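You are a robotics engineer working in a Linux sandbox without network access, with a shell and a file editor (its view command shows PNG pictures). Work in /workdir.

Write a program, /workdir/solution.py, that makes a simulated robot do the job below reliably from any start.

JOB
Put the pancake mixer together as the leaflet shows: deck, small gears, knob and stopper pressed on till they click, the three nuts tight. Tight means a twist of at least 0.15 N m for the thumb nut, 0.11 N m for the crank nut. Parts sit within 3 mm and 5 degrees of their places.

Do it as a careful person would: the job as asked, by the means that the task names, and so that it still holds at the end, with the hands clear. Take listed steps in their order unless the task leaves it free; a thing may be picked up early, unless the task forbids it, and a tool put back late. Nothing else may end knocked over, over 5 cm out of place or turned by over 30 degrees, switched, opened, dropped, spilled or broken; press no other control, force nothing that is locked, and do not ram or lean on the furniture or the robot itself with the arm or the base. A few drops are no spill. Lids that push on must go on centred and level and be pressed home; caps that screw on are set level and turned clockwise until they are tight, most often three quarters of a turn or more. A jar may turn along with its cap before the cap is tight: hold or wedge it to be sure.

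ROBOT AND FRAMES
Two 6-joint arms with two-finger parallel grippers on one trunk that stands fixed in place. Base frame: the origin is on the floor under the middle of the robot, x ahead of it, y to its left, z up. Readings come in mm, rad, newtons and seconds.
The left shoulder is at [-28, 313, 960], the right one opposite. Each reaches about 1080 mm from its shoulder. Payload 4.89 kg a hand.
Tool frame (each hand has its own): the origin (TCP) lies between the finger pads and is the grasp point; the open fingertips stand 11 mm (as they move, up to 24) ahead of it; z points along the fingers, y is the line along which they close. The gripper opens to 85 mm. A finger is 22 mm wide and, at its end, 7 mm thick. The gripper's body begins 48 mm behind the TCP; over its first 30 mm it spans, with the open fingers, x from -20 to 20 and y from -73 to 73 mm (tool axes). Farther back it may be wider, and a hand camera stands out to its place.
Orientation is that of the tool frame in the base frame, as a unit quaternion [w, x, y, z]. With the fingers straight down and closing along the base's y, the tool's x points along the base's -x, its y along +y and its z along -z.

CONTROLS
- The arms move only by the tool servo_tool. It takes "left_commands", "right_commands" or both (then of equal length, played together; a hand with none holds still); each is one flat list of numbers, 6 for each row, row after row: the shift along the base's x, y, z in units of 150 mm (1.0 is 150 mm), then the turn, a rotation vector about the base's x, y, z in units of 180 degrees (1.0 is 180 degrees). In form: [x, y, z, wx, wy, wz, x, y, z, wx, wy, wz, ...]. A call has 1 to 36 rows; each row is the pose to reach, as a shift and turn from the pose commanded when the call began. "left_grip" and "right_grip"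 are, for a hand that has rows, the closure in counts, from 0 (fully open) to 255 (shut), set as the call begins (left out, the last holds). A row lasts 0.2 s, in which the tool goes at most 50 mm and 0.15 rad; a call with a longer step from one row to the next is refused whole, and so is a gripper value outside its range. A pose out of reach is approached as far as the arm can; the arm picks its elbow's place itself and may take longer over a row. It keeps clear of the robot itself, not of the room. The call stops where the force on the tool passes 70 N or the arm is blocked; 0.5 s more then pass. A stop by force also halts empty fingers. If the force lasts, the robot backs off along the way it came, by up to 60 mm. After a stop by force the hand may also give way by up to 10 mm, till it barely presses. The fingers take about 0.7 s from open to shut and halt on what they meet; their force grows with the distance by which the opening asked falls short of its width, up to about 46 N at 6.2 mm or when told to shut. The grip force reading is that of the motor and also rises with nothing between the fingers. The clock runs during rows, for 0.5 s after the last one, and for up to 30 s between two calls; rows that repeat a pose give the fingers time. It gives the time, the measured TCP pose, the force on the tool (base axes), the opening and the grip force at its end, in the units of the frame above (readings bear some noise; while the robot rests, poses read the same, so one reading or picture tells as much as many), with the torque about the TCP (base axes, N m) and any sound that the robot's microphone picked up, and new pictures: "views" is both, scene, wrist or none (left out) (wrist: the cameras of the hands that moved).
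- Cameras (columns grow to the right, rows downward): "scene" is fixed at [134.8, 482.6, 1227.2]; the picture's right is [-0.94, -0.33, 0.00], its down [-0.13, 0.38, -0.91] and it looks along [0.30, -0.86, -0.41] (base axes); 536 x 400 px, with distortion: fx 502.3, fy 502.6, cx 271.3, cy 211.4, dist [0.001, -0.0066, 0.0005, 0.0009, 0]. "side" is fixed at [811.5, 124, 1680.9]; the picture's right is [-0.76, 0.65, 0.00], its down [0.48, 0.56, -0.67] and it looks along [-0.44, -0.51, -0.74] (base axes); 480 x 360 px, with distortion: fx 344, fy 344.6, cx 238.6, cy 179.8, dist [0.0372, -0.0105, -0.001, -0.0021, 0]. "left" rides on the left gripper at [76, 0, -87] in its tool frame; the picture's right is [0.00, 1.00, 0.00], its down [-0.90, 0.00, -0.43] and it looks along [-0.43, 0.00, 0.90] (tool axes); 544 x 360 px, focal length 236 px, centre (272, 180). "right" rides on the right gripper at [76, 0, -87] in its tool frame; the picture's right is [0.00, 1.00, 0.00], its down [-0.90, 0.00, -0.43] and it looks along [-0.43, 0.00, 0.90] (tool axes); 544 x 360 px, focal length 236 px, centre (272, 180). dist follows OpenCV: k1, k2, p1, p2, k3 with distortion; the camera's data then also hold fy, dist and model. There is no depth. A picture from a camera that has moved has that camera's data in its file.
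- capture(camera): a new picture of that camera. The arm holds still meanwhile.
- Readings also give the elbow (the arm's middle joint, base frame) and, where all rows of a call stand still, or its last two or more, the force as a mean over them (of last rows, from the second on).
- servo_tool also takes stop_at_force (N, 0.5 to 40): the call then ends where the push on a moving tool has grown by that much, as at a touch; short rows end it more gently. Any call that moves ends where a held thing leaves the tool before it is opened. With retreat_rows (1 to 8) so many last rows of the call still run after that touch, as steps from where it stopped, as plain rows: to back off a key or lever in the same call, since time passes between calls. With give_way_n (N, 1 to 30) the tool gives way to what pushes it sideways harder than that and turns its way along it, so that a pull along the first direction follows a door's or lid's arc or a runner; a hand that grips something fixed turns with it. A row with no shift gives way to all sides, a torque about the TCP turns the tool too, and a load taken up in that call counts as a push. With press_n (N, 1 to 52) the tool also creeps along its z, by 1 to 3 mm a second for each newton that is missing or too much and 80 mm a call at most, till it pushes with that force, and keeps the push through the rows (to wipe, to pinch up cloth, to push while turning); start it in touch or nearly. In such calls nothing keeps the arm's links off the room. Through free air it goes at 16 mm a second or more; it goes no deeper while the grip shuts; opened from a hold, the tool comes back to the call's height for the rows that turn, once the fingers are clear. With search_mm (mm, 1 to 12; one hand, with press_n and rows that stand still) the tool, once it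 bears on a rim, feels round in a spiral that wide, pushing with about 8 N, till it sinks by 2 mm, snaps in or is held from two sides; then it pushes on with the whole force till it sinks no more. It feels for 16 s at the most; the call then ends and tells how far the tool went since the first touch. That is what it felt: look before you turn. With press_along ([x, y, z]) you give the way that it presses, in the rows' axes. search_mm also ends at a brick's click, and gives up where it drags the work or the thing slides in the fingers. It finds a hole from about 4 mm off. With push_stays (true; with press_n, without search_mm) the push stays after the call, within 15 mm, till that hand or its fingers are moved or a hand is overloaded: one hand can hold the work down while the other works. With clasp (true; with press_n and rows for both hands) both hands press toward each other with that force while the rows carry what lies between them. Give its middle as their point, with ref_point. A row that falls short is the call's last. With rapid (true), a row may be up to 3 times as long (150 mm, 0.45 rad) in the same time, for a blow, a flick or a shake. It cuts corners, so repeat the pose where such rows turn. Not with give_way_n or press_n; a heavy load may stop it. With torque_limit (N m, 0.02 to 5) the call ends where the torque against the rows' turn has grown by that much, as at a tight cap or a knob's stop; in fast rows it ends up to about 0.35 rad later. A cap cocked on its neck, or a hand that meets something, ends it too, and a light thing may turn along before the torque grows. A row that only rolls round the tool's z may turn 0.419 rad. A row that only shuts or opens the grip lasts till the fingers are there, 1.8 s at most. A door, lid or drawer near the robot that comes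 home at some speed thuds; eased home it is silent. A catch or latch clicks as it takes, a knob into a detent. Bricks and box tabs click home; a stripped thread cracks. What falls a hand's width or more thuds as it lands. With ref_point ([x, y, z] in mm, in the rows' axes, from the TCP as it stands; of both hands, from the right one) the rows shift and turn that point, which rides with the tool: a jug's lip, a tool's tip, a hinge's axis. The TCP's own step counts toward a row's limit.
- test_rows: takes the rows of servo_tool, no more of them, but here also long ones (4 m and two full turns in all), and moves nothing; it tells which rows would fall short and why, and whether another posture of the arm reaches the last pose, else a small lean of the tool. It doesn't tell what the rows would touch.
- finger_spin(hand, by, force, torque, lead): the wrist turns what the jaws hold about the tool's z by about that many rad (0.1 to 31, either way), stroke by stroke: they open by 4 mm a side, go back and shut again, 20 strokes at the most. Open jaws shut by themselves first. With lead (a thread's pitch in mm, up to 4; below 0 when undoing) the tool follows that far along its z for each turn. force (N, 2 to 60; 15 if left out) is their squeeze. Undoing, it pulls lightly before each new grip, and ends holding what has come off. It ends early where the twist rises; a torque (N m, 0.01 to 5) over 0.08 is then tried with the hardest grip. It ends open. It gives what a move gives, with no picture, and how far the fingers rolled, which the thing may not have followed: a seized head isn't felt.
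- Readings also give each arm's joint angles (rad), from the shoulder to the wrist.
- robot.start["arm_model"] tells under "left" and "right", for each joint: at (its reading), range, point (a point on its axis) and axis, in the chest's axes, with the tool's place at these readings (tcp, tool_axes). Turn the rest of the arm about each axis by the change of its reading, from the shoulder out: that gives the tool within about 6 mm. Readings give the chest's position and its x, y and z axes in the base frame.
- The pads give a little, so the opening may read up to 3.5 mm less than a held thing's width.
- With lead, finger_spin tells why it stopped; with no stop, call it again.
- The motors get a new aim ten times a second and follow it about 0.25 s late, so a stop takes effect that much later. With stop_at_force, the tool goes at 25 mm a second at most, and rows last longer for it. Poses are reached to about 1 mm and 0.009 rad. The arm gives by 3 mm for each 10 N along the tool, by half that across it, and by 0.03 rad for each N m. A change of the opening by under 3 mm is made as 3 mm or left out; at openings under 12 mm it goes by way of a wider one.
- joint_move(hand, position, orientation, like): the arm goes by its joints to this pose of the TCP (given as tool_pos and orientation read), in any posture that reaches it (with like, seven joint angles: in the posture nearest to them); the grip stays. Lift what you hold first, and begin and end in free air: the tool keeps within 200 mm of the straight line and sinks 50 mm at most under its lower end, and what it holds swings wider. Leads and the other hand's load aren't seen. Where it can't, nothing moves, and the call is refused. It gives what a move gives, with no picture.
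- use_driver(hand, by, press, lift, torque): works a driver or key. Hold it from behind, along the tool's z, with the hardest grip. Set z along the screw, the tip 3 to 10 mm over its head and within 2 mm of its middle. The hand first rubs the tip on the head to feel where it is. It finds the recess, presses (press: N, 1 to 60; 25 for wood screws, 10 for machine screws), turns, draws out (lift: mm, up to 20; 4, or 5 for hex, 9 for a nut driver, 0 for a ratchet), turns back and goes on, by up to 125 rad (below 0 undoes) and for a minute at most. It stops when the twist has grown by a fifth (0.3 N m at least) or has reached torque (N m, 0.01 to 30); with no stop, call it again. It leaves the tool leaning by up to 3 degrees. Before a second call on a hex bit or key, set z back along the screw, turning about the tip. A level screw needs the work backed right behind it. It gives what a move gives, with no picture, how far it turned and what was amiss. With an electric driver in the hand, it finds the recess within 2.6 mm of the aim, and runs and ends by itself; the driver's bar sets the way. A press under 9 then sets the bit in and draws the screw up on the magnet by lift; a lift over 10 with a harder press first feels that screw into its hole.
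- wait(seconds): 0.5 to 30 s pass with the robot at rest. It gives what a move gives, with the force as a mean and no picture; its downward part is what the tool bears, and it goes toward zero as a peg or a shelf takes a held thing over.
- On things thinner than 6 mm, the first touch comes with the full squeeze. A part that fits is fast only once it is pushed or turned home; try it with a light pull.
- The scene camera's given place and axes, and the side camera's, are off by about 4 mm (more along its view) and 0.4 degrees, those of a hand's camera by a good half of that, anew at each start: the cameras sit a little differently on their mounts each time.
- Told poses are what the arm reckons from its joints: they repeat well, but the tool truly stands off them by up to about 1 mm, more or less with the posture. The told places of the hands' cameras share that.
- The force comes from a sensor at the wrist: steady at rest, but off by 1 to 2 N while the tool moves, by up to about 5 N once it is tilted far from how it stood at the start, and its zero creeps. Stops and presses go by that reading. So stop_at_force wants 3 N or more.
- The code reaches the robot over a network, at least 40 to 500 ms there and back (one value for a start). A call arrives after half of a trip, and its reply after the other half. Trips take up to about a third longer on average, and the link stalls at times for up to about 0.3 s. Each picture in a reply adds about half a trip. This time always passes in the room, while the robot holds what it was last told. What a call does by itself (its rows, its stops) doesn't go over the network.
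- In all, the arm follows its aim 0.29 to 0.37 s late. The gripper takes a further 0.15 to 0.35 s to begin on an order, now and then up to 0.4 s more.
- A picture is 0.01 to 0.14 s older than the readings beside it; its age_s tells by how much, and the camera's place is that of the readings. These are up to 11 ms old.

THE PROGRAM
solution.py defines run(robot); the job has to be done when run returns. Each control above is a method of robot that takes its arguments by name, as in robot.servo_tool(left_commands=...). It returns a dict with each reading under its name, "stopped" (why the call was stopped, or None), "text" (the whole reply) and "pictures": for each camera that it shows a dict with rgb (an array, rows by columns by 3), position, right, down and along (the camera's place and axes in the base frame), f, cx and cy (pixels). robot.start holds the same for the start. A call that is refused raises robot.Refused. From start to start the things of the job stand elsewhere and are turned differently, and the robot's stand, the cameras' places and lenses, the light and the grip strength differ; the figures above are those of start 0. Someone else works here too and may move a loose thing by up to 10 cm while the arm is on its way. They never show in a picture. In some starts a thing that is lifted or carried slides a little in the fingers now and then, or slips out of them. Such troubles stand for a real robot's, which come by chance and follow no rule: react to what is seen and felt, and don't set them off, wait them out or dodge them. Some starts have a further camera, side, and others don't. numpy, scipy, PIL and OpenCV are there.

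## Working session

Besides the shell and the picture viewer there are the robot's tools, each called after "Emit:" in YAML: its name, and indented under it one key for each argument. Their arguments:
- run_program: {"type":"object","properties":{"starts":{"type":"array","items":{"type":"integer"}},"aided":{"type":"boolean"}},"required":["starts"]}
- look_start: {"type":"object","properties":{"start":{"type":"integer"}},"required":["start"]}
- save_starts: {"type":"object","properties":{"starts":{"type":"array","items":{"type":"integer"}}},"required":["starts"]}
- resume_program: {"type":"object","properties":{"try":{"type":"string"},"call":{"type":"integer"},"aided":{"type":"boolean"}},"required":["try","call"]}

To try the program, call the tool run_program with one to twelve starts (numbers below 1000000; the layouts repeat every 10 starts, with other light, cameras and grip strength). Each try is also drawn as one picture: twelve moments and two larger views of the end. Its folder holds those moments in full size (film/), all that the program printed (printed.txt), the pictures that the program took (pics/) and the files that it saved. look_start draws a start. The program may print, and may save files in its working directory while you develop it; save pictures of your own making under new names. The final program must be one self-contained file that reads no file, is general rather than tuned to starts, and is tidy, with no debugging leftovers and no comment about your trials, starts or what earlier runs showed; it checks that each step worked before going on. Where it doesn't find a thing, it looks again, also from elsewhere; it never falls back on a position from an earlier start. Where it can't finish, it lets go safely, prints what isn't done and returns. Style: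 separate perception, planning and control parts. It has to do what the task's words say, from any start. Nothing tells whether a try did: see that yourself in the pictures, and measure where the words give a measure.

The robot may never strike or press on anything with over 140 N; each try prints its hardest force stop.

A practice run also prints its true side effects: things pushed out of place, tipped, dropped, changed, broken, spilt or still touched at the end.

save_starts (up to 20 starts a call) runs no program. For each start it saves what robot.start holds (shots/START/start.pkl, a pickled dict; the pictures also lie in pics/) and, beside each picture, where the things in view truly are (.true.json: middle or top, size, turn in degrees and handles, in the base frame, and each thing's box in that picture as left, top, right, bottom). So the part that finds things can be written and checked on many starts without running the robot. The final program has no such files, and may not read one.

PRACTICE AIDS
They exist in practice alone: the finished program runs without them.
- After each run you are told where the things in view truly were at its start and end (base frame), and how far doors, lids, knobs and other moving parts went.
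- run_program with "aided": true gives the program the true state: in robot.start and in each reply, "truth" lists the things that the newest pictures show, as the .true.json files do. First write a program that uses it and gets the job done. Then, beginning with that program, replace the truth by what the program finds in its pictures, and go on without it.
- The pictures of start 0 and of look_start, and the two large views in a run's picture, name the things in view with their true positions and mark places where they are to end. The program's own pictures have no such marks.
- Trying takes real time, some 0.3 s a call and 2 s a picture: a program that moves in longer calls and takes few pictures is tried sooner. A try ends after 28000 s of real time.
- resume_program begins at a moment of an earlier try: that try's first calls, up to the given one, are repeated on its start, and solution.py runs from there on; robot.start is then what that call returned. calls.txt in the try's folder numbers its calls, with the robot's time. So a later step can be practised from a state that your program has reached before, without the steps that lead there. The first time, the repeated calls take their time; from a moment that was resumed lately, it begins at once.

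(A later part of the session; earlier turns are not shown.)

```bash
cd /workdir; cat src/64_hand.py src/60_arm.py
```

```text
# ======================================================================================
# Control: handling the parts
# ======================================================================================

STROKE = 5.6


def peck_offsets(spacing, reach):
    """Places on a honeycomb around the origin, nearest first."""
    cells = grid(np.arange(-4, 5), np.arange(-4, 5)) @ np.array([(1, 0, 0), (0.5, 0.866, 0)]) * spacing
    radii = np.linalg.norm(cells, axis=1).round(2)
    return [cells[i] for i in np.lexsort((np.arctan2(cells[:, 1], cells[:, 0]), radii)) if radii[i] <= reach]


class Hand:
    """Takes, carries, lowers, presses and turns parts."""

    def __init__(self, lookout):
        self.lookout, self.arm, self.scene = lookout, lookout.arm, lookout.scene
        self.load, self.taken_from, self.last_held = None, None, None

    @property
    def thing(self):
        return self.load.at(self.arm.tool)

    def back_off(self, distance=APPROACH):
        self.arm.move(self.arm.tool @ pose((0, 0, -distance)))

    def take(self, thing, transfer):
        """Closes the fingers on a part; it is not lifted yet."""
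        arm, load = self.arm, transfer.load
        tool = thing.pose @ inverse(load.held)
        self.lookout.travel(tool @ pose((0, 0, -APPROACH)), grip=transfer.opening)
        if not self.lookout.is_still_there(thing):
            raise Trouble(f"the {thing.kind.name} is no longer where it was seen")
        blocked = arm.feel(tool @ pose((0, 0, -6)), 6, pace=5) or arm.feel(tool, 6, pace=2)
        if blocked and np.linalg.norm((arm.tool - tool)[:3, 3]) > 2.5:
            self.back_off()
            raise Trouble(f"the fingers met something beside the {thing.kind.name}")
        arm.grip(0)
        if abs(arm.opening - load.band.width) > 4.5:
            arm.grip(transfer.opening)
            self.back_off()
            raise Trouble(f"the fingers did not get hold of the {thing.kind.name}")
        load.centre_on(inverse(arm.tool) @ thing.pose)
        load.held = self.lookout.in_hand(load, self.lookout.look(), (0.3, 0.1, 0.1), (0.002, 0.003, 0.02))
        self.scene.things.remove(thing)
        self.load, self.taken_from = load, thing.pose

    def check_hold(self):
        self.last_held = self.thing.place
        if self.arm.opening < self.load.band.width - 5:
            name, self.load = self.load.kind.name, None
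            raise Trouble(f"the {name} has slipped out of the fingers")

    def carry(self, placed):
        """Brings the part to a pose."""
        try:
            if np.linalg.norm((self.thing.pose - self.taken_from)[:3, 3]) < 5:
                self.arm.move(shifted(self.arm.tool, LIFT * EZ))
            self.lookout.travel(placed @ inverse(self.load.held), self.load)
        finally:
            self.check_hold()

    def follow_slide(self, view):
        """Puts the part's pose in the hand right if the view shows that it has slid; returns by how much."""
        load = self.load
        held = self.lookout.in_hand(load, view, (0.5, 0.1, 1.5), (0.002, 0.03, 0.01))
        slide = np.linalg.norm(apply(held, load.kind.shape.middle) - apply(load.held, load.kind.shape.middle))
        if slide > 0.7:
            load.held = held
        return slide

    def let_go(self, fitted=False):
        """Opens the fingers and draws them back; returns the part, which is in the scene again."""
        thing, width = self.thing, self.load.band.width
        thing.fitted, self.load = fitted, None
        self.scene.things.append(thing)
        self.arm.grip(width + 9)
        self.back_off()
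        return thing

    def put_down(self, placed):
        self.carry(shifted(placed, LIFT * EZ))
        self.follow_slide(self.lookout.look())
        tool = placed @ inverse(self.load.held)
        self.arm.move(shifted(tool, LIFT * EZ))
        if not self.arm.feel(shifted(tool, 6 * EZ), 3, pace=5):
            self.arm.feel(shifted(tool, -10 * EZ), 3, pace=1.5)
        self.check_hold()
        return self.let_go()

    def put_back(self):
        """Frees the hand: the part goes back to where it was taken from, or else straight down."""
        with contextlib.suppress(Trouble):
            if self.load:
                self.put_down(self.taken_from)
        if self.load:
            self.arm.feel(shifted(self.arm.tool, (TABLE - self.arm.tool[2, 3]) * EZ), 3)
            self.let_go()

    def height_over(self, placed):
        return (self.thing.pose - placed)[:3, 3] @ placed[:3, 2]

    def lower_into(self, placed, step, settle):
        """Lowers the part, and tries places all around if it misses, till it is caught and `settle` says that it stays."""
        arm, up = self.arm, placed[:3, 2]
        above = self.height_over(placed)
        for offset in peck_offsets(0.8, 2.5):
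            aim = shifted(placed, offset) @ inverse(self.load.held)
            if offset.any():
                arm.move(shifted(arm.tool, (above - self.height_over(placed)) * up))
            arm.move(shifted(aim, above * up))
            if above < 20 or not arm.feel(shifted(aim, 14 * up), 4, pace=4):
                arm.feel(shifted(aim, -2 * up), 4, pace=1.5)
            self.check_hold()
            above = self.height_over(placed) + 2.5
            if self.height_over(placed) < step.caught and settle():
                return
        arm.move(shifted(arm.tool, (step.entry + 10 - self.height_over(placed)) * up))
        raise Trouble(f"the {step.kind.name} did not find its seat")

    def press_home(self, placed, step):
        """Presses the part down as it is held; returns whether it stays."""
        for force in step.forces:
            if not self.arm.heard("snap", "click"):
                self.arm.stay(5, press_n=force)
            if not step.clicks and self.height_over(placed) < 1.5:
                return True
        return step.clicks

    def push(self, thing, tool, forces):
        """Presses on a part with the shut fingertips, till it clicks or the forces are through."""
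        self.lookout.travel(tool @ pose((0, 0, -25)), grip=0)
        if self.arm.feel(tool @ pose((0, 0, 8)), 4):
            for force in forces:
                if not self.arm.heard("snap", "click"):
                    self.arm.stay(5, press_n=force)
        self.back_off()

    def regrip(self, axis, opening):
        """Lets go of the nut, rolls the hand back to the start of its range, and grips again."""
        arm = self.arm
        arm.grip(self.load.band.width + 9)
        arm.roll(-STROKE / 2 - arm.kinematics.roll(arm.tool), axis)
        arm.grip(opening)

    def screw(self, placed, step):
        """Runs the nut down its thread and tightens it; returns whether the twist was reached."""
        arm, axis, width = self.arm, self.thing.pose[:3, 3], self.load.band.width
        idle = arm.twist
        for stroke in range(12):
            self.regrip(axis, width - 2.7 if stroke else 0)
            options = {"sink": 0.9} if stroke else {"press_n": 4}
            if arm.roll(STROKE, axis, torque_limit=0.07, **options):
                break
        self.regrip(axis, 0)
        for _ in range(45):
            arm.roll(0.11, axis, pace=0.06, press_n=12)
            if abs(arm.twist - idle) > step.twist:
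                return True
        return False

# ======================================================================================
# Control: the arm
# ======================================================================================


def pose_in(reading, side):
    w, x, y, z = reading[side + "_orientation"]
    return pose(reading[side + "_tool_pos"], Rotation.from_quat([x, y, z, w]).as_matrix())


def rows_from(origin, tools):
    return [float(value) for tool in tools
            for value in np.r_[(tool[:3, 3] - origin[:3, 3]) / 150, turn_between(origin, tool) / np.pi]]


def counts_for(opening):
    return int(np.interp(opening, (0, 8.4, 18.4, 24.8, 32.4, 45.2, 54.8, 72.4, 85), (255, 230, 200, 180, 160, 120, 90, 40, 0)))


class Arm:
    """Moves the right hand, and keeps its newest readings and what the microphone has heard."""

    def __init__(self, robot):
        self.robot, self.reading, self.sounds = robot, robot.start, []
        self.kinematics, self.camera = Kinematics(robot.start), HandCamera()

    @property
    def tool(self):
        return pose_in(self.reading, "right")

    @property
    def opening(self):
        return self.reading["right_opening"]

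    @property
    def force(self):
        return np.array(self.reading["right_force"])

    @property
    def twist(self):
        return self.reading["right_torque"][2]

    def heard(self, *words):
        return any(word in sound for sound in self.sounds for word in words)

    def servo(self, rows, grip=None, **options):
        """One call of the servo; returns why it stopped early, if it did."""
        if grip is not None:
            options["right_grip"] = counts_for(grip)
        try:
            self.reading = self.robot.servo_tool(right_commands=rows, **options)
        except self.robot.Refused as refusal:
            raise Trouble(f"the robot refused a move: {refusal}") from refusal
        self.sounds += [line for line in self.reading["text"].splitlines() if "heard" in line]
        return self.reading["stopped"]

    def stay(self, rows=1, **options):
        return self.servo([0.0] * 6 * rows, **options)

    def grip(self, opening):
        self.stay(grip=opening)

    def follow(self, legs, **options):
        """Plays the legs of a route, with a short rest at each corner; returns why it stopped early, if it did."""
        tools = [tool for leg in legs for tool in leg + leg[-1:] * 2][:-1]
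        while tools:
            origin = self.tool
            turns = np.cumsum([np.linalg.norm(turn_between(a, b)) for a, b in zip([origin] + tools, tools)])
            count = min(36, int(np.sum(turns < 2.9)))
            stopped = self.servo(rows_from(origin, tools[:count]), **options)
            if stopped:
                return stopped
            if np.linalg.norm(self.tool[:3, 3] - tools[count - 1][:3, 3]) > 6:
                return "the hand fell short of its aim"
            tools = tools[count:]
        return None

    def move(self, goal, **options):
        return self.follow([self.kinematics.path(self.tool, goal)], **options)

    def feel(self, goal, force, pace=2.5):
        """Goes slowly to the goal, by `pace` in each row; returns whether it met something on the way."""
        origin = self.tool
        count = int(np.clip(np.linalg.norm((goal - origin)[:3, 3]) / pace + 1, 1, 35))
        rows = np.outer(np.minimum(np.arange(1, count + 2) / count, 1), rows_from(origin, [goal]))
        return bool(self.servo(rows.ravel().tolist(), stop_at_force=force))

    def roll(self, by, about, sink=0.0, pace=0.4, **options):
        """Turns the hand clockwise as seen from above, and brings its axis to the vertical through a point."""
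        origin, count = self.tool, int(abs(by) / pace) + 1
        shift = np.r_[(about - origin[:3, 3])[:2], -sink]
        rows = [np.r_[shift * share / 150, -by * share / np.pi * EZ] for share in np.arange(1, count + 1) / count]
        return self.servo(np.ravel(rows).tolist(), **options)

    def look(self):
        self.stay(views="wrist")
        return self.camera.view(self.reading["pictures"]["right"], self.tool, self.opening)

    def park_left(self):
        """Takes the left hand out of the way; returns points along that arm."""
        origin = pose_in(self.reading, "left")
        above = shifted(origin, max(TABLE + 380 - origin[2, 3], 0) * EZ)
        aside = pose((380, 560, TABLE + 440), origin[:3, :3])
        tools = [shifted(a, share * (b - a)[:3, 3]) for a, b, count in ((origin, above, 5), (above, aside, 26))
                 for share in np.arange(1, count + 1) / count]
        self.reading = self.robot.servo_tool(left_commands=rows_from(origin, tools))
        hand = pose_in(self.reading, "left")
        joints = [hand[:3, 3], apply(hand, (0, 0, -280)), np.array(self.reading["left_elbow"])]
        return np.vstack([np.linspace(a, b, 5) for a, b in zip(joints, joints[1:])])
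```

```bash
cd /workdir; cat src/62_eyes.py src/42_scene.py
```

```text
# ======================================================================================
# Control: looking around
# ======================================================================================

SURE, LIKELY, POSSIBLE = 0.75, 0.58, 0.4


class Lookout:
    """Takes the camera to where it sees well, and keeps the scene up to date."""

    def __init__(self, arm, planner):
        self.arm, self.planner, self.scene = arm, planner, planner.scene
        self.white, self.backdrop, self.assembly_views = None, None, []

    def travel(self, goal, load=None, grip=None):
        """Goes to a pose by a clear route."""
        legs = self.planner.route(self.arm.tool, goal, max(self.arm.opening, grip or 0), load)
        stopped = self.arm.follow(legs, grip=grip) if legs else None
        if stopped:
            raise Trouble(f"a move was cut short: {stopped}")

    def look(self):
        view = self.arm.look()
        return self.backdrop.mark(paint(view, self.white)) if self.backdrop else view

    def views_around(self, target, distance, count, **how):
        views = []
        for tool in self.planner.viewpoints(self.arm.camera.mount, self.arm.tool, target, distance, count, **how):
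            with contextlib.suppress(Trouble):
                self.travel(tool, grip=OPEN)
                views.append(self.look())
        return views

    def overview(self, place, spread=60):
        """Four views of the surroundings of a place."""
        corners = [np.r_[place[:2], TABLE + 15] + self.scene.row[:3, :2] @ corner * spread
                   for corner in ((-1, -1), (-1, 1), (1, 1), (1, -1))]
        return [view for corner in corners for view in self.views_around(corner, 290, 1)]

    def sweep(self, radius, lean, roll, bearings):
        """Views from high up, on an arc around the arm's shoulder."""
        kinematics, views = self.arm.kinematics, []
        for bearing in rad(bearings):
            position = np.r_[(kinematics.base + radius * heading(bearing))[:2], TABLE + 390]
            self.travel(kinematics.tool(position, np.sin(lean) * heading(bearing) - np.cos(lean) * EZ, roll), grip=OPEN)
            views.append(self.look())
        return views

    def survey(self):
        return self.sweep(400, 0.0, -0.3, (-50, -15, 20, 55)) + self.sweep(620, 0.25, -0.2, (55, 33, 11, -11, -33))

    def find_furniture(self):
        """Finds the boards, the bowl and the leaflet."""
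        arm, scene = self.arm, self.scene
        arm.move(self.planner.raised(arm.tool, TABLE + 390), grip=OPEN)
        views = self.survey()
        self.white = white_of(views)
        boards = find_boards([paint(view, self.white) for view in views])
        if len(boards) < 2:
            views += [paint(view, self.white) for view in self.sweep(520, 0.5, -0.2, (-65, -35, -5, 25, 55))]
            boards = find_boards(views)
        if len(boards) < 2:
            raise Trouble("the two boards were not found")
        bowl = find_bowl(views, boards)
        bowl.fitted = True
        scene.things = boards + [bowl]
        scene.row = row_frame(boards, bowl, arm.kinematics.base)
        scene.leaflet = find_leaflet(views, scene.row)
        self.backdrop = Backdrop(views, scene.row, scene.leaflet)
        return [self.backdrop.mark(view) for view in views]

    def calibrate(self, views):
        """Finds the deck, and from views of it how the camera sits on the hand."""
        camera = self.arm.camera
        for _ in range(4):
            decks = self.candidates(DECK, views, self.scene.row[:3, 3], 700)
            if not decks:
                views = [view for board in self.scene.of(BOARD) for view in self.overview(board.place)]
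                continue
            views = self.views_around(decks[0][0].place, 250, 7, leans=(0, 0.45))
            deck, merit = recognise(DECK, decks[0][0].place, views, self.scene.things, self.floors())
            if merit > LIKELY and len(views) > 4:
                deck = camera.calibrate(deck, views)
                qualities = [edge_quality(deck, [view]) for view in views]
                if min(qualities) > 0.55 * max(qualities):
                    self.scene.things.append(deck)
                    return views
            camera.mount = NOMINAL_MOUNT
            views = self.overview(decks[0][0].place)
        raise Trouble("the deck was not found")

    def take_stock(self):
        """Finds all that is on the table. A part that does not show now is sought again when its turn comes."""
        scene = self.scene
        views = self.find_furniture()
        views += self.calibrate(views)
        for view in views:
            view.camera = view.tool @ self.arm.camera.mount
        for board in sorted(scene.of(BOARD), key=lambda board: np.linalg.norm(board.place - self.arm.tool[:3, 3])):
            views += self.overview(board.place)
        for board in scene.of(BOARD):
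            board.pose = refine(board, views, reaches=(3, 2), prior=UPRIGHT).pose
        scene.leaflet = refine_leaflet(scene.leaflet, views)
        scene.things += find_cups(views, scene.of(BOARD))
        for kind in LARGEST_FIRST[1:]:
            for _ in range(kind.count):
                scene.things += [thing for thing, merit in self.candidates(kind, views, scene.row[:3, 3], 700)[:1]]
        scene.unexplored = 0.0

    def floors(self):
        """The heights on which a loose part may stand."""
        tops = ((DECK, 12), (COVER, 24.7))
        return [TABLE, BOARD_TOP] + [thing.pose[2, 3] + top for kind, top in tops for thing in self.scene.of(kind, True)]

    def candidates(self, kind, views, around, reach, known=None):
        """The finds of such a part within reach of a place that are not yet known, each with its merit, best first."""
        known, finds = self.scene.things if known is None else known, []
        if len(views) < 2:
            return finds
        sheet = top_view(3 if reach > 150 else 2, around, (reach + 60, reach + 60))
        cells = sheet.everywhere()
        allowed = self.scene.may_hold_parts(cells) & (np.linalg.norm(cells[..., :2] - around[:2], axis=-1) < reach)
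        floors = self.floors()
        for place in likely_places(kind, views, known, sheet, allowed, [TABLE + 5] + floors[2:], 5):
            if all(other.distance(place) > 2 for other in known if other.kind not in (BOARD, BOWL)):
                finds.append(recognise(kind, place, views, known, floors))
                if finds[-1][1] > SURE:
                    break
        return sorted((find for find in finds if find[1] > POSSIBLE), key=lambda find: -find[1])

    def inspect(self, thing):
        """Takes a close look at a loose part and puts its pose right; returns whether it is there."""
        scene = self.scene
        for _ in range(3):
            views = self.views_around(thing.place, 150 + 1.1 * thing.shape.radius, 3, skip=[thing])
            if len(views) > 1 and is_missing(thing, views[-1:], scene.but(thing)):
                views = views[-1:] + self.views_around(thing.place, 250, 2, skip=[thing])
            self.track_neighbours(thing, views)
            found, merit = recognise(thing.kind, thing.place, views, scene.but(thing), self.floors())
            if merit < LIKELY:
                nearby = self.candidates(thing.kind, views, thing.place, 130, scene.but(thing))
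                found, merit = max(nearby + [(found, merit)], key=lambda find: find[1])
            if merit < POSSIBLE:
                return False
            moved, thing.pose = np.linalg.norm(found.place - thing.place), found.pose
            if moved < 25:
                return True
        return False

    def track_neighbours(self, thing, views):
        """Follows up loose parts near this one that are no longer where they were."""
        for other in self.scene.but(thing):
            known = self.scene.but(other)
            loose = other.kind in LARGEST_FIRST and not other.fitted
            if loose and np.linalg.norm(other.place - thing.place) < 200 and is_missing(other, views, known):
                for found, merit in self.candidates(other.kind, views, other.place, 130, known)[:1]:
                    other.pose = found.pose if merit > LIKELY else other.pose

    def locate(self, kind, near):
        """A loose part of the kind with a good pose. It is sought where it was seen, near a place, then everywhere."""
        scene = self.scene
        for thing in sorted(scene.of(kind, False), key=lambda thing: np.linalg.norm(thing.place - near)):
            if self.inspect(thing):
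                return thing
            scene.things.remove(thing)
            near = thing.place
        views = []
        for place, reach in ((near, 220), *((board.place, 300) for board in scene.of(BOARD)), (None, 750)):
            views += self.survey() if place is None else self.overview(place, 80)
            for thing, _ in self.candidates(kind, views, scene.row[:3, 3] if place is None else place, reach)[:3]:
                scene.things.append(thing)
                if self.inspect(thing):
                    return thing
                scene.things.remove(thing)
        raise Trouble(f"no {kind.name} was found")

    def is_still_there(self, thing):
        view, known = self.look(), self.scene.but(thing)
        others = [other for other in known if other.kind is not BOARD and other.distance(thing.place) < 90]
        again = refine(thing, [view], others, prior=stiffness(np.eye(3), (3, 3, 0.1), (0.002, 0.002, 0.05)))
        return (not is_missing(thing, [view], known) and np.linalg.norm(again.place - thing.place) < 2.5
                and edge_quality(again, [view], others) > 0.12)

    def base(self):
        """The thing by whose edges the mixer's place is known."""
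        return (self.scene.of(DECK, True) or self.scene.of(BOWL))[0]

    def follow_assembly(self, views, screens=(), reaches=(3, 2, 2)):
        """Moves the mixer to where the views show it; returns whether the newest of them shows it well."""
        base = self.base()
        screens = [thing for thing in self.scene.assembly() if thing.kind not in (BOWL, DECK)] + list(screens)
        found = refine(base, views, screens, reaches, stiffness(np.eye(3), (10, 10, 0.03), (1e-4, 1e-4, 0.2)))
        fine = edge_quality(found, views[-1:], screens) > 0.2
        if fine:
            self.scene.move_assembly(base, found.pose)
        return fine

    def view_assembly(self, focus):
        """Views of the mixer around a point on it, by which its place is put right."""
        scene = self.scene
        for _ in range(3):
            self.assembly_views = self.views_around(focus, 200, 3, skip=scene.of(BOWL))
            if len(self.assembly_views) > 1 and self.follow_assembly(self.assembly_views, reaches=(6, 4, 2, 2)):
                return self.assembly_views
            base, bowl, views = self.base(), scene.of(BOWL)[0], self.overview(focus)
            on_base = apply(inverse(base.pose), focus)
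            moved = shifted(base.pose, (find_bowl(views, scene.of(BOARD)).place - bowl.place) * (1, 1, 0))
            turns = [Thing(base.kind, moved @ level((0, 0, 0), yaw)) for yaw in rad(np.arange(0, 360, 3))]
            scene.move_assembly(base, max(turns, key=lambda thing: edge_quality(thing, views)).pose)
            focus = apply(base.pose, on_base)
        raise Trouble("the mixer was not found")

    def find_on_seat(self, thing, views):
        """Puts the pose of a part right that was left on the mixer; returns whether it is there."""
        others = [other for other in self.scene.assembly() if other is not thing and other.kind is not BOWL]
        prior = stiffness(np.eye(3), (3, 3, 5), (0.08, 0.08, 0.3))
        fits = [with_best_phase(Thing(thing.kind, shifted(thing.pose, up * EZ)), views, others, reaches=(4, 3, 2), prior=prior)
                for up in (0, 4, -4)]
        best = max(fits, key=lambda fit: edge_quality(fit, views, others))
        there = edge_quality(best, views, others) > 0.22
        if there:
            thing.pose = best.pose
        return there

    def in_hand(self, load, view, shifts, turns):
        """The load's pose in the tool frame as a view shows it, if it keeps to about these spreads."""
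        prior = stiffness(view.tool[:3, :3], shifts, turns)
        found = refine(load.at(view.tool), [view], (), (4, 3, 2), prior, load.pinched)
        return inverse(view.tool) @ found.pose


class Scene:
    """All that is known to stand on or near the table."""
    ARM_RADIUS = 58.0
    CLUTTER_BEHIND, CLUTTER_HEIGHT = 85.0, 190.0

    def __init__(self):
        self.things, self.leaflet, self.row, self.idle_arm = [], None, None, np.zeros((0, 3))
        self.unexplored = 100.0

    def of(self, kind, fitted=None):
        return [thing for thing in self.things if thing.kind is kind and fitted in (None, thing.fitted)]

    def but(self, *things):
        return [thing for thing in self.things if thing not in things]

    def leaflet_distance(self, points):
        if self.leaflet is None:
            return np.full(points.shape[:-1], np.inf)
        x, y, z = np.moveaxis(apply(inverse(self.leaflet), points), -1, 0)
        front = z * np.sin(LEAFLET_LEAN) - y * np.cos(LEAFLET_LEAN)
        return np.max([front, np.abs(x) - LEAFLET_HALF, z - LEAFLET_HEIGHT], 0) - 4

    def room_distance(self, points):
        """The distance from the table with its unexplored layer, the leaflet and the idle arm."""
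        found = np.minimum(points[..., 2] - TABLE - self.unexplored, self.leaflet_distance(points))
        if len(self.idle_arm) and points[..., 1].max() > self.idle_arm[:, 1].min() - 200:
            found = np.minimum(found, np.linalg.norm(points[..., None, :] - self.idle_arm, axis=-1).min(-1) - 100)
        return found

    def clutter_distance(self, points):
        """The distance from the strip beside the leaflet, where things stand that are not part of the job."""
        if self.leaflet is None:
            return np.full(points.shape[:-1], np.inf)
        depth = (points - self.leaflet[:3, 3]) @ self.row[:3, 1]
        return np.maximum(self.CLUTTER_BEHIND - depth, points[..., 2] - TABLE - self.CLUTTER_HEIGHT)

    def gaps(self, points, skip=(), enough=30.0):
        """How far the points are from each thing that comes nearer than enough."""
        for thing in self.but(*skip):
            local = apply(inverse(thing.pose), points)
            near = np.all(np.abs(local - thing.shape.middle) < thing.shape.half_size + enough, axis=1)
            if near.any():
                yield thing, thing.shape.distance(local[near]).min()

    def clearance(self, points, skip=(), enough=30.0):
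        """The least distance of the points from everything but the things to skip."""
        return min([self.room_distance(points).min(), enough] + [gap for _, gap in self.gaps(points, skip, enough)])

    def may_hold_parts(self, points):
        """Which places lie near the boards and in front of the leaflet."""
        x, y, _ = np.moveaxis(apply(inverse(self.leaflet), points), -1, 0)
        near = np.min([board.distance(points) for board in self.of(BOARD)], axis=0) < 260
        return near & ((np.abs(x) > LEAFLET_HALF) | (y < 10)) & (self.clutter_distance(points) > -40)

    def assembly(self):
        return [thing for thing in self.things if thing.fitted]

    def move_assembly(self, base, placed):
        """Moves all that is fitted together, so that its base comes to the pose."""
        change = placed @ inverse(base.pose)
        for thing in self.assembly():
            thing.pose = change @ thing.pose


class Planner:
    """Chooses poses and routes for the right hand that are within reach and clear of the scene."""

    def __init__(self, kinematics, scene):
        self.kinematics, self.scene = kinematics, scene

    def body_room(self, tool, opening, skip=()):
        """The room that the arm and the hand's body have, beyond a margin."""
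        reachable, links = self.kinematics.solve(tool)
        if not reachable:
            return -np.inf
        scene, hand = self.scene, apply(tool, gripper_points(round(opening))[1])
        arm = min(scene.clearance(links, skip, 110), scene.clutter_distance(links).min()) - scene.ARM_RADIUS
        return min(arm - 8, scene.clearance(hand, skip, 40) - 4, scene.clutter_distance(hand).min())

    def room(self, tool, opening, load=None):
        """The room that arm, fingers and load have."""
        points = apply(tool, gripper_points(round(opening))[0])
        if load:
            points = np.vstack([points, apply(tool @ load.held, load.kind.shape.skin)])
        return min(self.body_room(tool, opening), self.scene.clearance(points))

    def raised(self, tool, height):
        """The pose lifted to a height, and drawn in towards the robot if need be to stay within reach."""
        inward = unit(np.r_[(self.kinematics.base - tool[:3, 3])[:2], 0])
        for pull in (0, 20, -20, 45, -45, 80, 120, 180):
            above = shifted(tool, max(height - tool[2, 3], 0) * EZ + pull * inward)
            if self.kinematics.solve(above)[0]:
                break
        return above

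    def route(self, start, goal, opening, load=None):
        """The legs of the lowest clear way from start to goal, each a list of poses one servo row apart."""
        def room_along(begin, leg):
            between = [shifted(b, (a[:3, 3] - b[:3, 3]) / 2) for a, b in zip([begin] + leg, leg)]
            return min(self.room(tool, opening, load=load) for tool in leg + between)

        at_start, at_goal = (min(self.room(tool, opening, load=load), 12) - 3 for tool in (start, goal))
        straight = self.kinematics.path(start, goal)
        if room_along(start, straight) > 18:
            return [straight]
        for height in np.arange(max(start[2, 3], goal[2, 3]), TABLE + 460, 25):
            stops = [start, self.raised(start, height), self.raised(goal, height), goal]
            legs = [self.kinematics.path(a, b) for a, b in zip(stops, stops[1:])]
            if all(room_along(stops[i], legs[i]) >= need for i, need in ((1, 18), (2, at_goal), (0, at_start))):
                return [leg for a, leg in zip(stops, legs) if not np.allclose(a, leg[-1], atol=1e-3)]
        raise Trouble("there is no clear way for the arm")

    def viewpoints(self, mount, now, target, distance, count, spread=12.0, leans=(0.0, 0.35, 0.7), skip=()):
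        """Tool poses from which the camera sees the target from different sides, in a handy order."""
        kinematics = self.kinematics
        outward = np.arctan2(*(target - kinematics.base)[1::-1])
        probes = target + spread * np.vstack([EZ * 0, EX, -EX, EY, -EY])
        screens = [thing for thing in self.scene.but(*skip) if thing.kind is not BOARD and thing.distance(target) < 200]
        options = []
        for lean, side, roll, more in itertools.product(leans, (0, 1.6, -1.6), np.arange(-2.7, 2.8, 0.45), (0, 45, 100)):
            if lean or not side:
                direction, position = np.sin(lean) * heading(outward + side) - np.cos(lean) * EZ, target
                for _ in range(3):
                    tool = kinematics.tool(position, direction, roll)
                    position = target - tool[:3, :3] @ apply(mount, (0, -0.06 * distance, distance + more))
                options.append((0.004 * more + 0.25 * lean + 0.02 * abs(roll), kinematics.tool(position, direction, roll)))
        costs, tools = (np.array(column) for column in zip(*options))
        eyes = (tools @ mount)[:, :3, 3]
        rays = unit(eyes - target)
        costs += np.where(kinematics.solve(tools)[0], 2 * np.maximum(angle(rays, EZ) - 0.75, 0), np.inf)
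        chosen, apart, checked = [], np.full(len(tools), 0.8), set()
        while len(chosen) < count and np.isfinite(costs).any():
            best = np.argmin(costs - apart)
            if best in checked:
                chosen.append(tools[best])
                costs[best], apart = np.inf, np.minimum(apart, angle(rays, rays[best]))
            elif self.room(tools[best], OPEN) < 20:
                costs[best] = np.inf
            else:
                costs[best] += np.any([thing.hides(probes, eyes[best]) for thing in screens] or [[0]], 0).mean()
                checked.add(best)
        chosen.sort(key=kinematics.roll)
        if chosen and abs(kinematics.roll(now) - kinematics.roll(chosen[0])) > abs(kinematics.roll(now) - kinematics.roll(chosen[-1])):
            chosen.reverse()
        return chosen
```

```bash
cd /workdir; cat src/44_grasp.py src/15_parts.py src/17_steps.py src/12_gripper.py
```

```text
# ======================================================================================
# Planning: grasps
# ======================================================================================

APPROACH, LIFT = 45.0, 42.0


@dataclass
class Load:
    """A part between the pads. `held` is its pose in the tool frame."""
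    kind: Kind
    band: Band
    held: np.ndarray
    cost: float = 0.0

    def at(self, tool):
        return Thing(self.kind, tool @ self.held)

    @property
    def pinched(self):
        return np.array([*self.band.at, self.band.height])

    def centre_on(self, held):
        """Takes over a pose in the tool frame, squared up as the closing pads square it up."""
        axis = held[:3, 2]
        rotation = swing(axis, axis * (1, 0, 1)) @ held[:3, :3]
        if self.band.across is not None:
            line = rotation @ heading(self.band.across)
            rotation = swing(line, EY * np.sign(line[1])) @ rotation
        self.held = pose(apply(held, self.pinched) * (1, 0, 1) - rotation @ self.pinched, rotation)


def grasp(kind, band, bearing, pitch, offset, depth):
    """The pads close along the bearing and reach past the band by depth; the tool is pitched off the part's axis."""
    closing = heading(bearing)
    direction = turn(closing * pitch) @ -EZ
    sideways = np.cross(closing, direction)
    origin = np.array([*band.at, band.height]) - offset * sideways - (fingertip(band.width) - depth) * direction
    cost = 0.5 * abs(np.sin(pitch / 2)) + 0.03 * abs(offset) + 0.12 * max(0, 7 - depth) + 0.25 * kind.bands.index(band)
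    return Load(kind, band, inverse(pose(origin, np.column_stack([sideways, closing, direction]))), cost)


def bearings_of(band):
    return rad(np.arange(0, 360, 15)) if band.across is None else (band.across, band.across + np.pi)


@functools.lru_cache(maxsize=None)
def fitting_grasps(kind):
    """The grasps along the part's axis, with which it is fitted."""
    band = kind.bands[0]
    return [grasp(kind, band, bearing, 0.0, 0.0, band.height - kind.tips) for bearing in bearings_of(band)]


@functools.lru_cache(maxsize=None)
def all_grasps(kind):
    """The grasps, pitched ones too, in which the hand touches the part with its pads alone."""
    def leaves_room(load):
        points = np.vstack(gripper_points(round(load.band.width + 7)))
        return kind.shape.distance(apply(inverse(load.held), points)).min() > 0.8

    found = []
    for band, pitch, offset, depth in itertools.product(kind.bands, rad(np.arange(-165, 181, 15)), (0, -4, 4, -7, 7),
                                                        (3, 4.5, 7, 10, 14)):
        if leaves_room(grasp(kind, band, bearings_of(band)[0], pitch, offset, depth)):
            loads = [grasp(kind, band, bearing, pitch, offset, depth) for bearing in bearings_of(band)]
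            found += [load for load in loads if kind.shape.period < 1 or leaves_room(load)]
    return found


@dataclass
class Transfer:
    """How a part is to be held, how far the fingers open for it, and the pose that it is brought to."""
    load: Load
    opening: float
    goal: np.ndarray


class GraspPlanner:
    """Finds a way to hold a part that suits both where it lies and where it is to go."""
    STEEPEST = rad(62)

    def __init__(self, planner):
        self.planner, self.scene, self.kinematics = planner, planner.scene, planner.kinematics

    def crowding(self, tool, width, opening, skip):
        """A cost for closing or opening the fingers here and for drawing them back; infinite if they would touch."""
        back = tool @ pose((0, 0, -APPROACH))
        if min(self.planner.body_room(place, opening, skip) for place in (tool, back)) < 0:
            return np.inf
        points = np.vstack([apply(tool, gripper_points(round(width))[0])]
                           + [apply(tool @ pose((0, 0, -z)), gripper_points(round(opening))[0]) for z in (0, 20, APPROACH)])
        shares = [gap / (2.5 if thing.kind is BOARD else 8) for thing, gap in self.scene.gaps(points, skip, 8)]
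        shares += [(points[:, 2].min() - TABLE) / 2.5, self.scene.leaflet_distance(points).min() / 12]
        shares = np.minimum(shares, 1)
        return np.inf if shares.min() < 0.1 else 2 * np.sum((1 - shares) ** 2)

    def posture_costs(self, tools, tips):
        """A cost for each pose; infinite if it is out of reach or the corners of the fingertips are in the table."""
        steepness = angle(tools[..., :3, 2], -EZ)
        corners = tips @ np.swapaxes(tools[..., :3, :3], -1, -2) + tools[..., None, :3, 3]
        above = np.min([corners[..., 2] - TABLE] + [board.distance(corners) for board in self.scene.of(BOARD)], axis=(0, -1))
        reachable = self.kinematics.solve(tools)[0] & self.kinematics.solve(level(LIFT * EZ) @ tools)[0]
        fine = reachable & (steepness < self.STEEPEST) & (above > 0.3)
        return np.where(fine, 0.4 * steepness ** 2 + 0.02 * self.kinematics.roll(tools) ** 2, np.inf)

    def transfer(self, thing, loads, goals, start=None):
        """The best of the grasps with the best of the goals, or None. Without goals the part stays where it is."""
        start = thing.pose if start is None else start
        tipped = thing.shape.period < 1 and tilt_of(start) > rad(1)
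        squared = level((0, 0, 0), np.arctan2(start[2, 1], start[2, 0]) if tipped else 0.0)
        grips = squared @ np.array([inverse(load.held) for load in loads])
        tips = np.array([tip_corners(load.band.width) for load in loads])
        costs = self.posture_costs(start @ grips, tips) + [load.cost for load in loads]
        usable = np.flatnonzero(np.isfinite(costs))
        if not len(usable):
            return None
        at_goals = np.column_stack([self.posture_costs(goal @ grips[usable], tips[usable]) for goal in goals] or [0 * usable])
        known = {}

        def crowding(tool, width, opening):
            key = (tuple(np.round(tool[:3].ravel(), 2)), width, opening)
            if key not in known:
                known[key] = self.crowding(tool, width, opening, [thing])
            return known[key]

        best, least = None, np.inf
        for row in np.argsort(costs[usable] + at_goals.min(1)):
            index, width = usable[row], loads[usable[row]].band.width
            if costs[index] + at_goals[row].min() >= least or best and len(known) > 1500:
                break
            for opening, extra in ((min(width + 14, OPEN), 0.0), (width + 8, 0.5)):
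                if costs[index] + at_goals[row].min() + extra >= least:
                    break
                cost = costs[index] + extra + crowding(start @ grips[index], width, opening)
                for column in np.argsort(at_goals[row]):
                    total = cost + at_goals[row, column]
                    if total < least and goals:
                        total += crowding(goals[column] @ grips[index], width, width + 8)
                    if total < least:
                        load = replace(loads[index], held=inverse(grips[index]))
                        best, least = Transfer(load, opening, goals[column] if goals else start), total
        return best

    def pushing_pose(self, thing):
        """Where the shut fingertips bear on the top of a part; the deck is pushed on its post."""
        place = apply(thing.pose, (0, 0, thing.shape.height + fingertip(0)))
        tools = [self.kinematics.tool(place, -EZ, roll) for roll in np.arange(-2.4, 2.5, 0.3)]
        return min(tools, key=lambda tool: self.crowding(tool, 0, 0, [thing]) + self.posture_costs(tool, tip_corners(0)))

    def resting_places(self, thing, rotations):
        """Poses in these orientations, just above the freest spot that the boards have within easy reach."""
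        shape, spots = thing.shape, []
        others = [other for other in self.scene.but(thing) if other.kind is not BOARD]
        size = np.linalg.norm(((shape.skin - shape.middle) @ rotations[0].T)[:, :2], axis=1).max()
        span = np.linspace(-1, 1, 13)
        for board in self.scene.of(BOARD):
            points = apply(board.pose, grid(*(span * (half - min(size + 15, 70)) for half in (135, 125)), [9]))
            free = np.min([other.distance(points + up * EZ) for other in others for up in (5, 90)], axis=0)
            reach = np.linalg.norm((points - self.kinematics.base)[:, :2], axis=1)
            merit = (np.minimum(free - size, 70) - 0.05 * np.linalg.norm(points - thing.place, axis=1)
                     - 0.3 * np.maximum(np.abs(reach - 600) - 150, 0))
            spots.append((merit.max(), *points[merit.argmax(), :2]))
        goals = [pose((*(max(spots)[1:] - (rotation @ shape.middle)[:2]), BOARD_TOP + 3 - (shape.skin @ rotation[2]).min()),
                      rotation) for rotation in rotations]
        return [goal for goal in goals if min(other.distance(apply(goal, shape.skin)).min() for other in others) > 3]

    def standing_places(self, thing):
        return self.resting_places(thing, [turn(EZ * yaw) for yaw in rad(np.arange(0, 360, 15))])

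    def lying_places(self, thing):
        """Poses in which the part lies with its top towards the robot, from where the hand can come at it."""
        axis = thing.pose[:3, 2]
        flat = axis if abs(axis[2]) < 0.3 else unit(axis * (1, 1, 0) + 0.01 * EX)
        lying = swing(axis, flat) @ thing.pose[:3, :3]
        homeward = yaw_of(self.scene.row) - np.pi / 2 - np.arctan2(flat[1], flat[0])
        return self.resting_places(thing, [turn(EZ * (homeward + yaw)) @ lying for yaw in rad(np.arange(-45, 46, 15))])

# ======================================================================================
# The things of the job
# ======================================================================================

TABLE = 740.0
BOARD_TOP = TABLE + 8.7


@dataclass(frozen=True)
class Band:
    """A place where the pads can close on a part. `across` is the bearing of the closing line, if it matters."""
    height: float
    width: float
    at: tuple = (0, 0)
    across: float = None


@dataclass(frozen=True, eq=False)
class Kind:
    """A sort of thing. `leans` are the tilts (degrees) from which a search for its pose begins.

    It is fitted with the pads on its first band and the fingertips at the height `tips`.
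    """
    name: str
    shape: Shape
    colour: str
    count: int = 1
    leans: tuple = tuple(range(0, 181, 18))
    bands: tuple = ()
    tips: float = 0.0


BOARD = Kind("board", Shape([rod(0, 9, 14, spread=(121, 111))], period=np.pi, spacing=12), "blue")
CUP = Kind("cup", Shape([rod(0, 36, 18.2)], [rod(3, 36, 14)], spacing=2.5), "blue")
CUP_PLACES = ((-100, 90, 9), (-25, 90, 9))
BOWL = Kind("bowl", Shape([Lathe(((0, 72), (101, 85), (101.01, 87), (105, 87)))], [Lathe(((4, 70), (105, 81)))],
                          spacing=6), "cream")
DECK = Kind("deck",
            Shape([steps((0, 8, 80), (8, 12, 87)), steps((12, 62, 6), (62, 73, 3), coloured=False),
                   rod(12, 48, 3, at=(70, 0), coloured=False), rod(12, 48, 3, at=(-70, 0), coloured=False)],
                  [rod(8, 12, 14.6, at=(42, 0)), rod(8, 12, 14.6, at=(-42, 0)), rod(8, 12, 12.6, at=(0, -60))],
                  period=2 * np.pi, spacing=4),
            "pale", leans=(0,), bands=(Band(30, 12),), tips=15)
STOPPER = Kind("stopper", Shape([steps((0, 7.4, 12.2), (7.4, 10, 16), (10, 23, 8))]),
               "green", bands=(Band(17, 16), Band(8.5, 32)), tips=11.5)
BEATER = Kind("beater",
              Shape([steps((78, 87, 14), (87, 94.5, 17.9), (94.5, 106, 5)),
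                     Lathe(((0, 8), (6, 12), (60, 12), (72, 3), (78, 3)), coloured=False, airy=True)], spacing=2.5),
              "dark", 2, leans=(0, 84), bands=(Band(101, 10), Band(90.5, 35.6), Band(48, 25)), tips=96.5)
SMALL_GEAR = Kind("small gear", Shape([rod(0, 12.3, 14, teeth=12)], [rod(0, 12.3, 5)], period=rad(30), spacing=1.5),
                  "orange", 2, leans=tuple(range(0, 91, 18)), bands=(Band(6.5, 23), Band(9.5, 23)), tips=2)
LARGE_GEAR = Kind("large gear",
                  Shape([rod(0, 8, 11), rod(8, 19.8, 32, teeth=30), steps((19.8, 37.3, 11), (37.3, 50, 9))], [rod(0, 50, 6.2)],
                        period=rad(12)),
                  "orange", bands=(Band(30, 22), Band(13, 59)), tips=22)
COVER = Kind("cover",
             Shape([rod(0, 24.7, 38, spread=(46, 0)), rod(24.7, 36.4, 17)],
                   [rod(0, 22, 35, spread=(46, 0)), rod(22, 36.4, 11.4), rod(22, 24.7, 3.5, at=(70, 0)),
                    rod(22, 24.7, 3.5, at=(-70, 0))], period=np.pi, spacing=4),
             "red", leans=(0, 12, 180), bands=(Band(31, 34), Band(14, 76, across=np.pi / 2)), tips=25.5)
THUMB_NUT = Kind("thumb nut", Shape([rod(0, 4, 8), Lathe(((4, 11.9), (13.7, 11.9), (16, 11.1)))], [rod(0, 10, 3)], spacing=1.5),
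                 "dark", 2, bands=(Band(10, 24),), tips=4.5)
CRANK = Kind("crank arm",
             Shape([rod(0, 12, 15, to=(55, 0), taper=-4.5), rod(12, 28, 4.9, at=(55, 0), coloured=False)],
                   [rod(0, 12, 9.3)], period=2 * np.pi, spacing=2.5),
             "red", leans=(0, 22, 85, 160),
             bands=(Band(6, 30, across=np.pi / 2), Band(6, 26, (25, 0), np.pi / 2), Band(21, 10, (55, 0))), tips=1.5)
CRANK_NUT = Kind("crank nut", Shape([Lathe(((0, 13.4), (3, 13.4), (4.5, 12.2), (13.7, 12.1), (16, 11.2)))], [rod(0, 10, 3)], spacing=1.5),
                 "pale", bands=(Band(10, 24),), tips=4.5)
KNOB = Kind("knob", Shape([Lathe(((0, 9.9), (8, 12.3), (20, 13.5), (25, 12.8), (29.7, 11.1)))], [rod(0, 16, 5)], spacing=1.5),
            "tan", bands=(Band(19, 26.5),), tips=10)
LARGEST_FIRST = (DECK, COVER, LARGE_GEAR, CRANK, BEATER, KNOB, STOPPER, SMALL_GEAR, THUMB_NUT, CRANK_NUT)


@dataclass(eq=False)
class Thing:
    kind: Kind
    pose: np.ndarray
    fitted: bool = False

    @property
    def shape(self):
        return self.kind.shape

    @property
    def place(self):
        return apply(self.pose, self.shape.core)

    def distance(self, points):
        return self.shape.distance(apply(inverse(self.pose), points))

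    def hides(self, points, eye):
        back = inverse(self.pose)
        return self.shape.hides(apply(back, points), apply(back, eye), depth=0.0)


@dataclass(frozen=True, eq=False)
class Step:
    """One part's way into the mixer. Its seat is given in the frame of the thing that it goes on.

    It is lowered from `entry` above the seat, and has found its hole or peg once it is no higher than `caught`.
    Then it is pressed with the `forces` in turn, till it clicks if it `clicks`, or turned to the `twist` (N m).
    """
    kind: Kind
    on: Kind
    seat: np.ndarray
    entry: float
    caught: float
    forces: tuple = (8,)
    clicks: bool = False
    twist: float = 0.0
    yaws: tuple = tuple(rad(np.arange(0, 360, 15)))


STEPS = (
    Step(DECK, BOWL, level((0, 0, 97.5)), 8, 5, (15, 30, 45), clicks=True),
    Step(STOPPER, DECK, level((0, -60, 5)), 7, 4.5, (15, 30, 45), clicks=True),
    *(Step(BEATER, DECK, level((x, 0, -75)), 87, 10, (8, 14)) for x in (42, -42)),
    *(Step(SMALL_GEAR, DECK, level((x, 0, 20.5)), 11, 6, (15, 30), clicks=True) for x in (42, -42)),
    Step(LARGE_GEAR, DECK, level((0, 0, 12.5)), 61, 4),
    Step(COVER, DECK, level((0, 0, 12.5)), 61, 4, yaws=(0, np.pi)),
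    *(Step(THUMB_NUT, DECK, level((x, 0, 37.7)), 11, 9, twist=0.26) for x in (70, -70)),
    Step(CRANK, DECK, level((0, 0, 49.7), np.pi / 2), 24, 4, yaws=(0,)),
    Step(CRANK_NUT, DECK, level((0, 0, 63)), 11, 9, twist=0.2),
    Step(KNOB, CRANK, level((55, 0, 12)), 16, 11, (15, 30), clicks=True),
)


OPEN = 85.0


def box_corners(box):
    return grid(*box)


def box_points(box, spacing):
    """Points all over the faces of a box, given by its ranges in x, y and z."""
    points = grid(*(np.linspace(low, high, 2 + int((high - low) / spacing)) for low, high in box))
    return points[np.isclose(points[:, :, None], np.array(box, float)).any((1, 2))]


def fingertip(opening):
    """How far the fingertips stand ahead of the TCP; the fingers swing on links."""
    link = 57.15
    return 24 - link + np.sqrt(link ** 2 - (opening / 2 - 5.8) ** 2)


def gripper_boxes(opening):
    """Boxes that cover the fingers and boxes that cover the rest of the hand, in the tool frame."""
    half, tip = opening / 2, fingertip(opening)
    wide = max(half + 32, 62)
    finger = [((-11, 11), (half, half + 7), (tip - 37.5, tip)),
              ((-7.5, 7.5), (half + 7, half + 13), (tip - 30, tip - 5.5)),
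              ((-13.5, 13.5), (half + 7, half + 20), (tip - 40, tip - 30)),
              ((-20, 20), (half + 1, half + 32), (tip - 58, tip - 38))]
    hand = [((-20, 20), (-wide, wide), (-80, -48)), ((-20, 20), (half + 1, wide), (-48, max(tip - 52, -47))),
            ((-20, 20), (-wide, -half - 1), (-48, max(tip - 52, -47))), ((-38, 38), (-55, 55), (-155, -80)),
            ((-60, -36), (-18, 18), (-114, -70)), ((38, 100), (-22, 22), (-120, -80))]
    return finger + [(x, (-y[1], -y[0]), z) for x, y, z in finger], hand


@functools.lru_cache(maxsize=None)
def gripper_points(opening):
    fingers, hand = gripper_boxes(opening)
    return np.vstack([box_points(b, 4 if i % 4 < 2 else 8) for i, b in enumerate(fingers)]), np.vstack([box_points(b, 14) for b in hand])


@functools.lru_cache(maxsize=None)
def tip_corners(opening):
    return grid((-11, 11), (-opening / 2 - 7, opening / 2 + 7), [fingertip(opening)])
```

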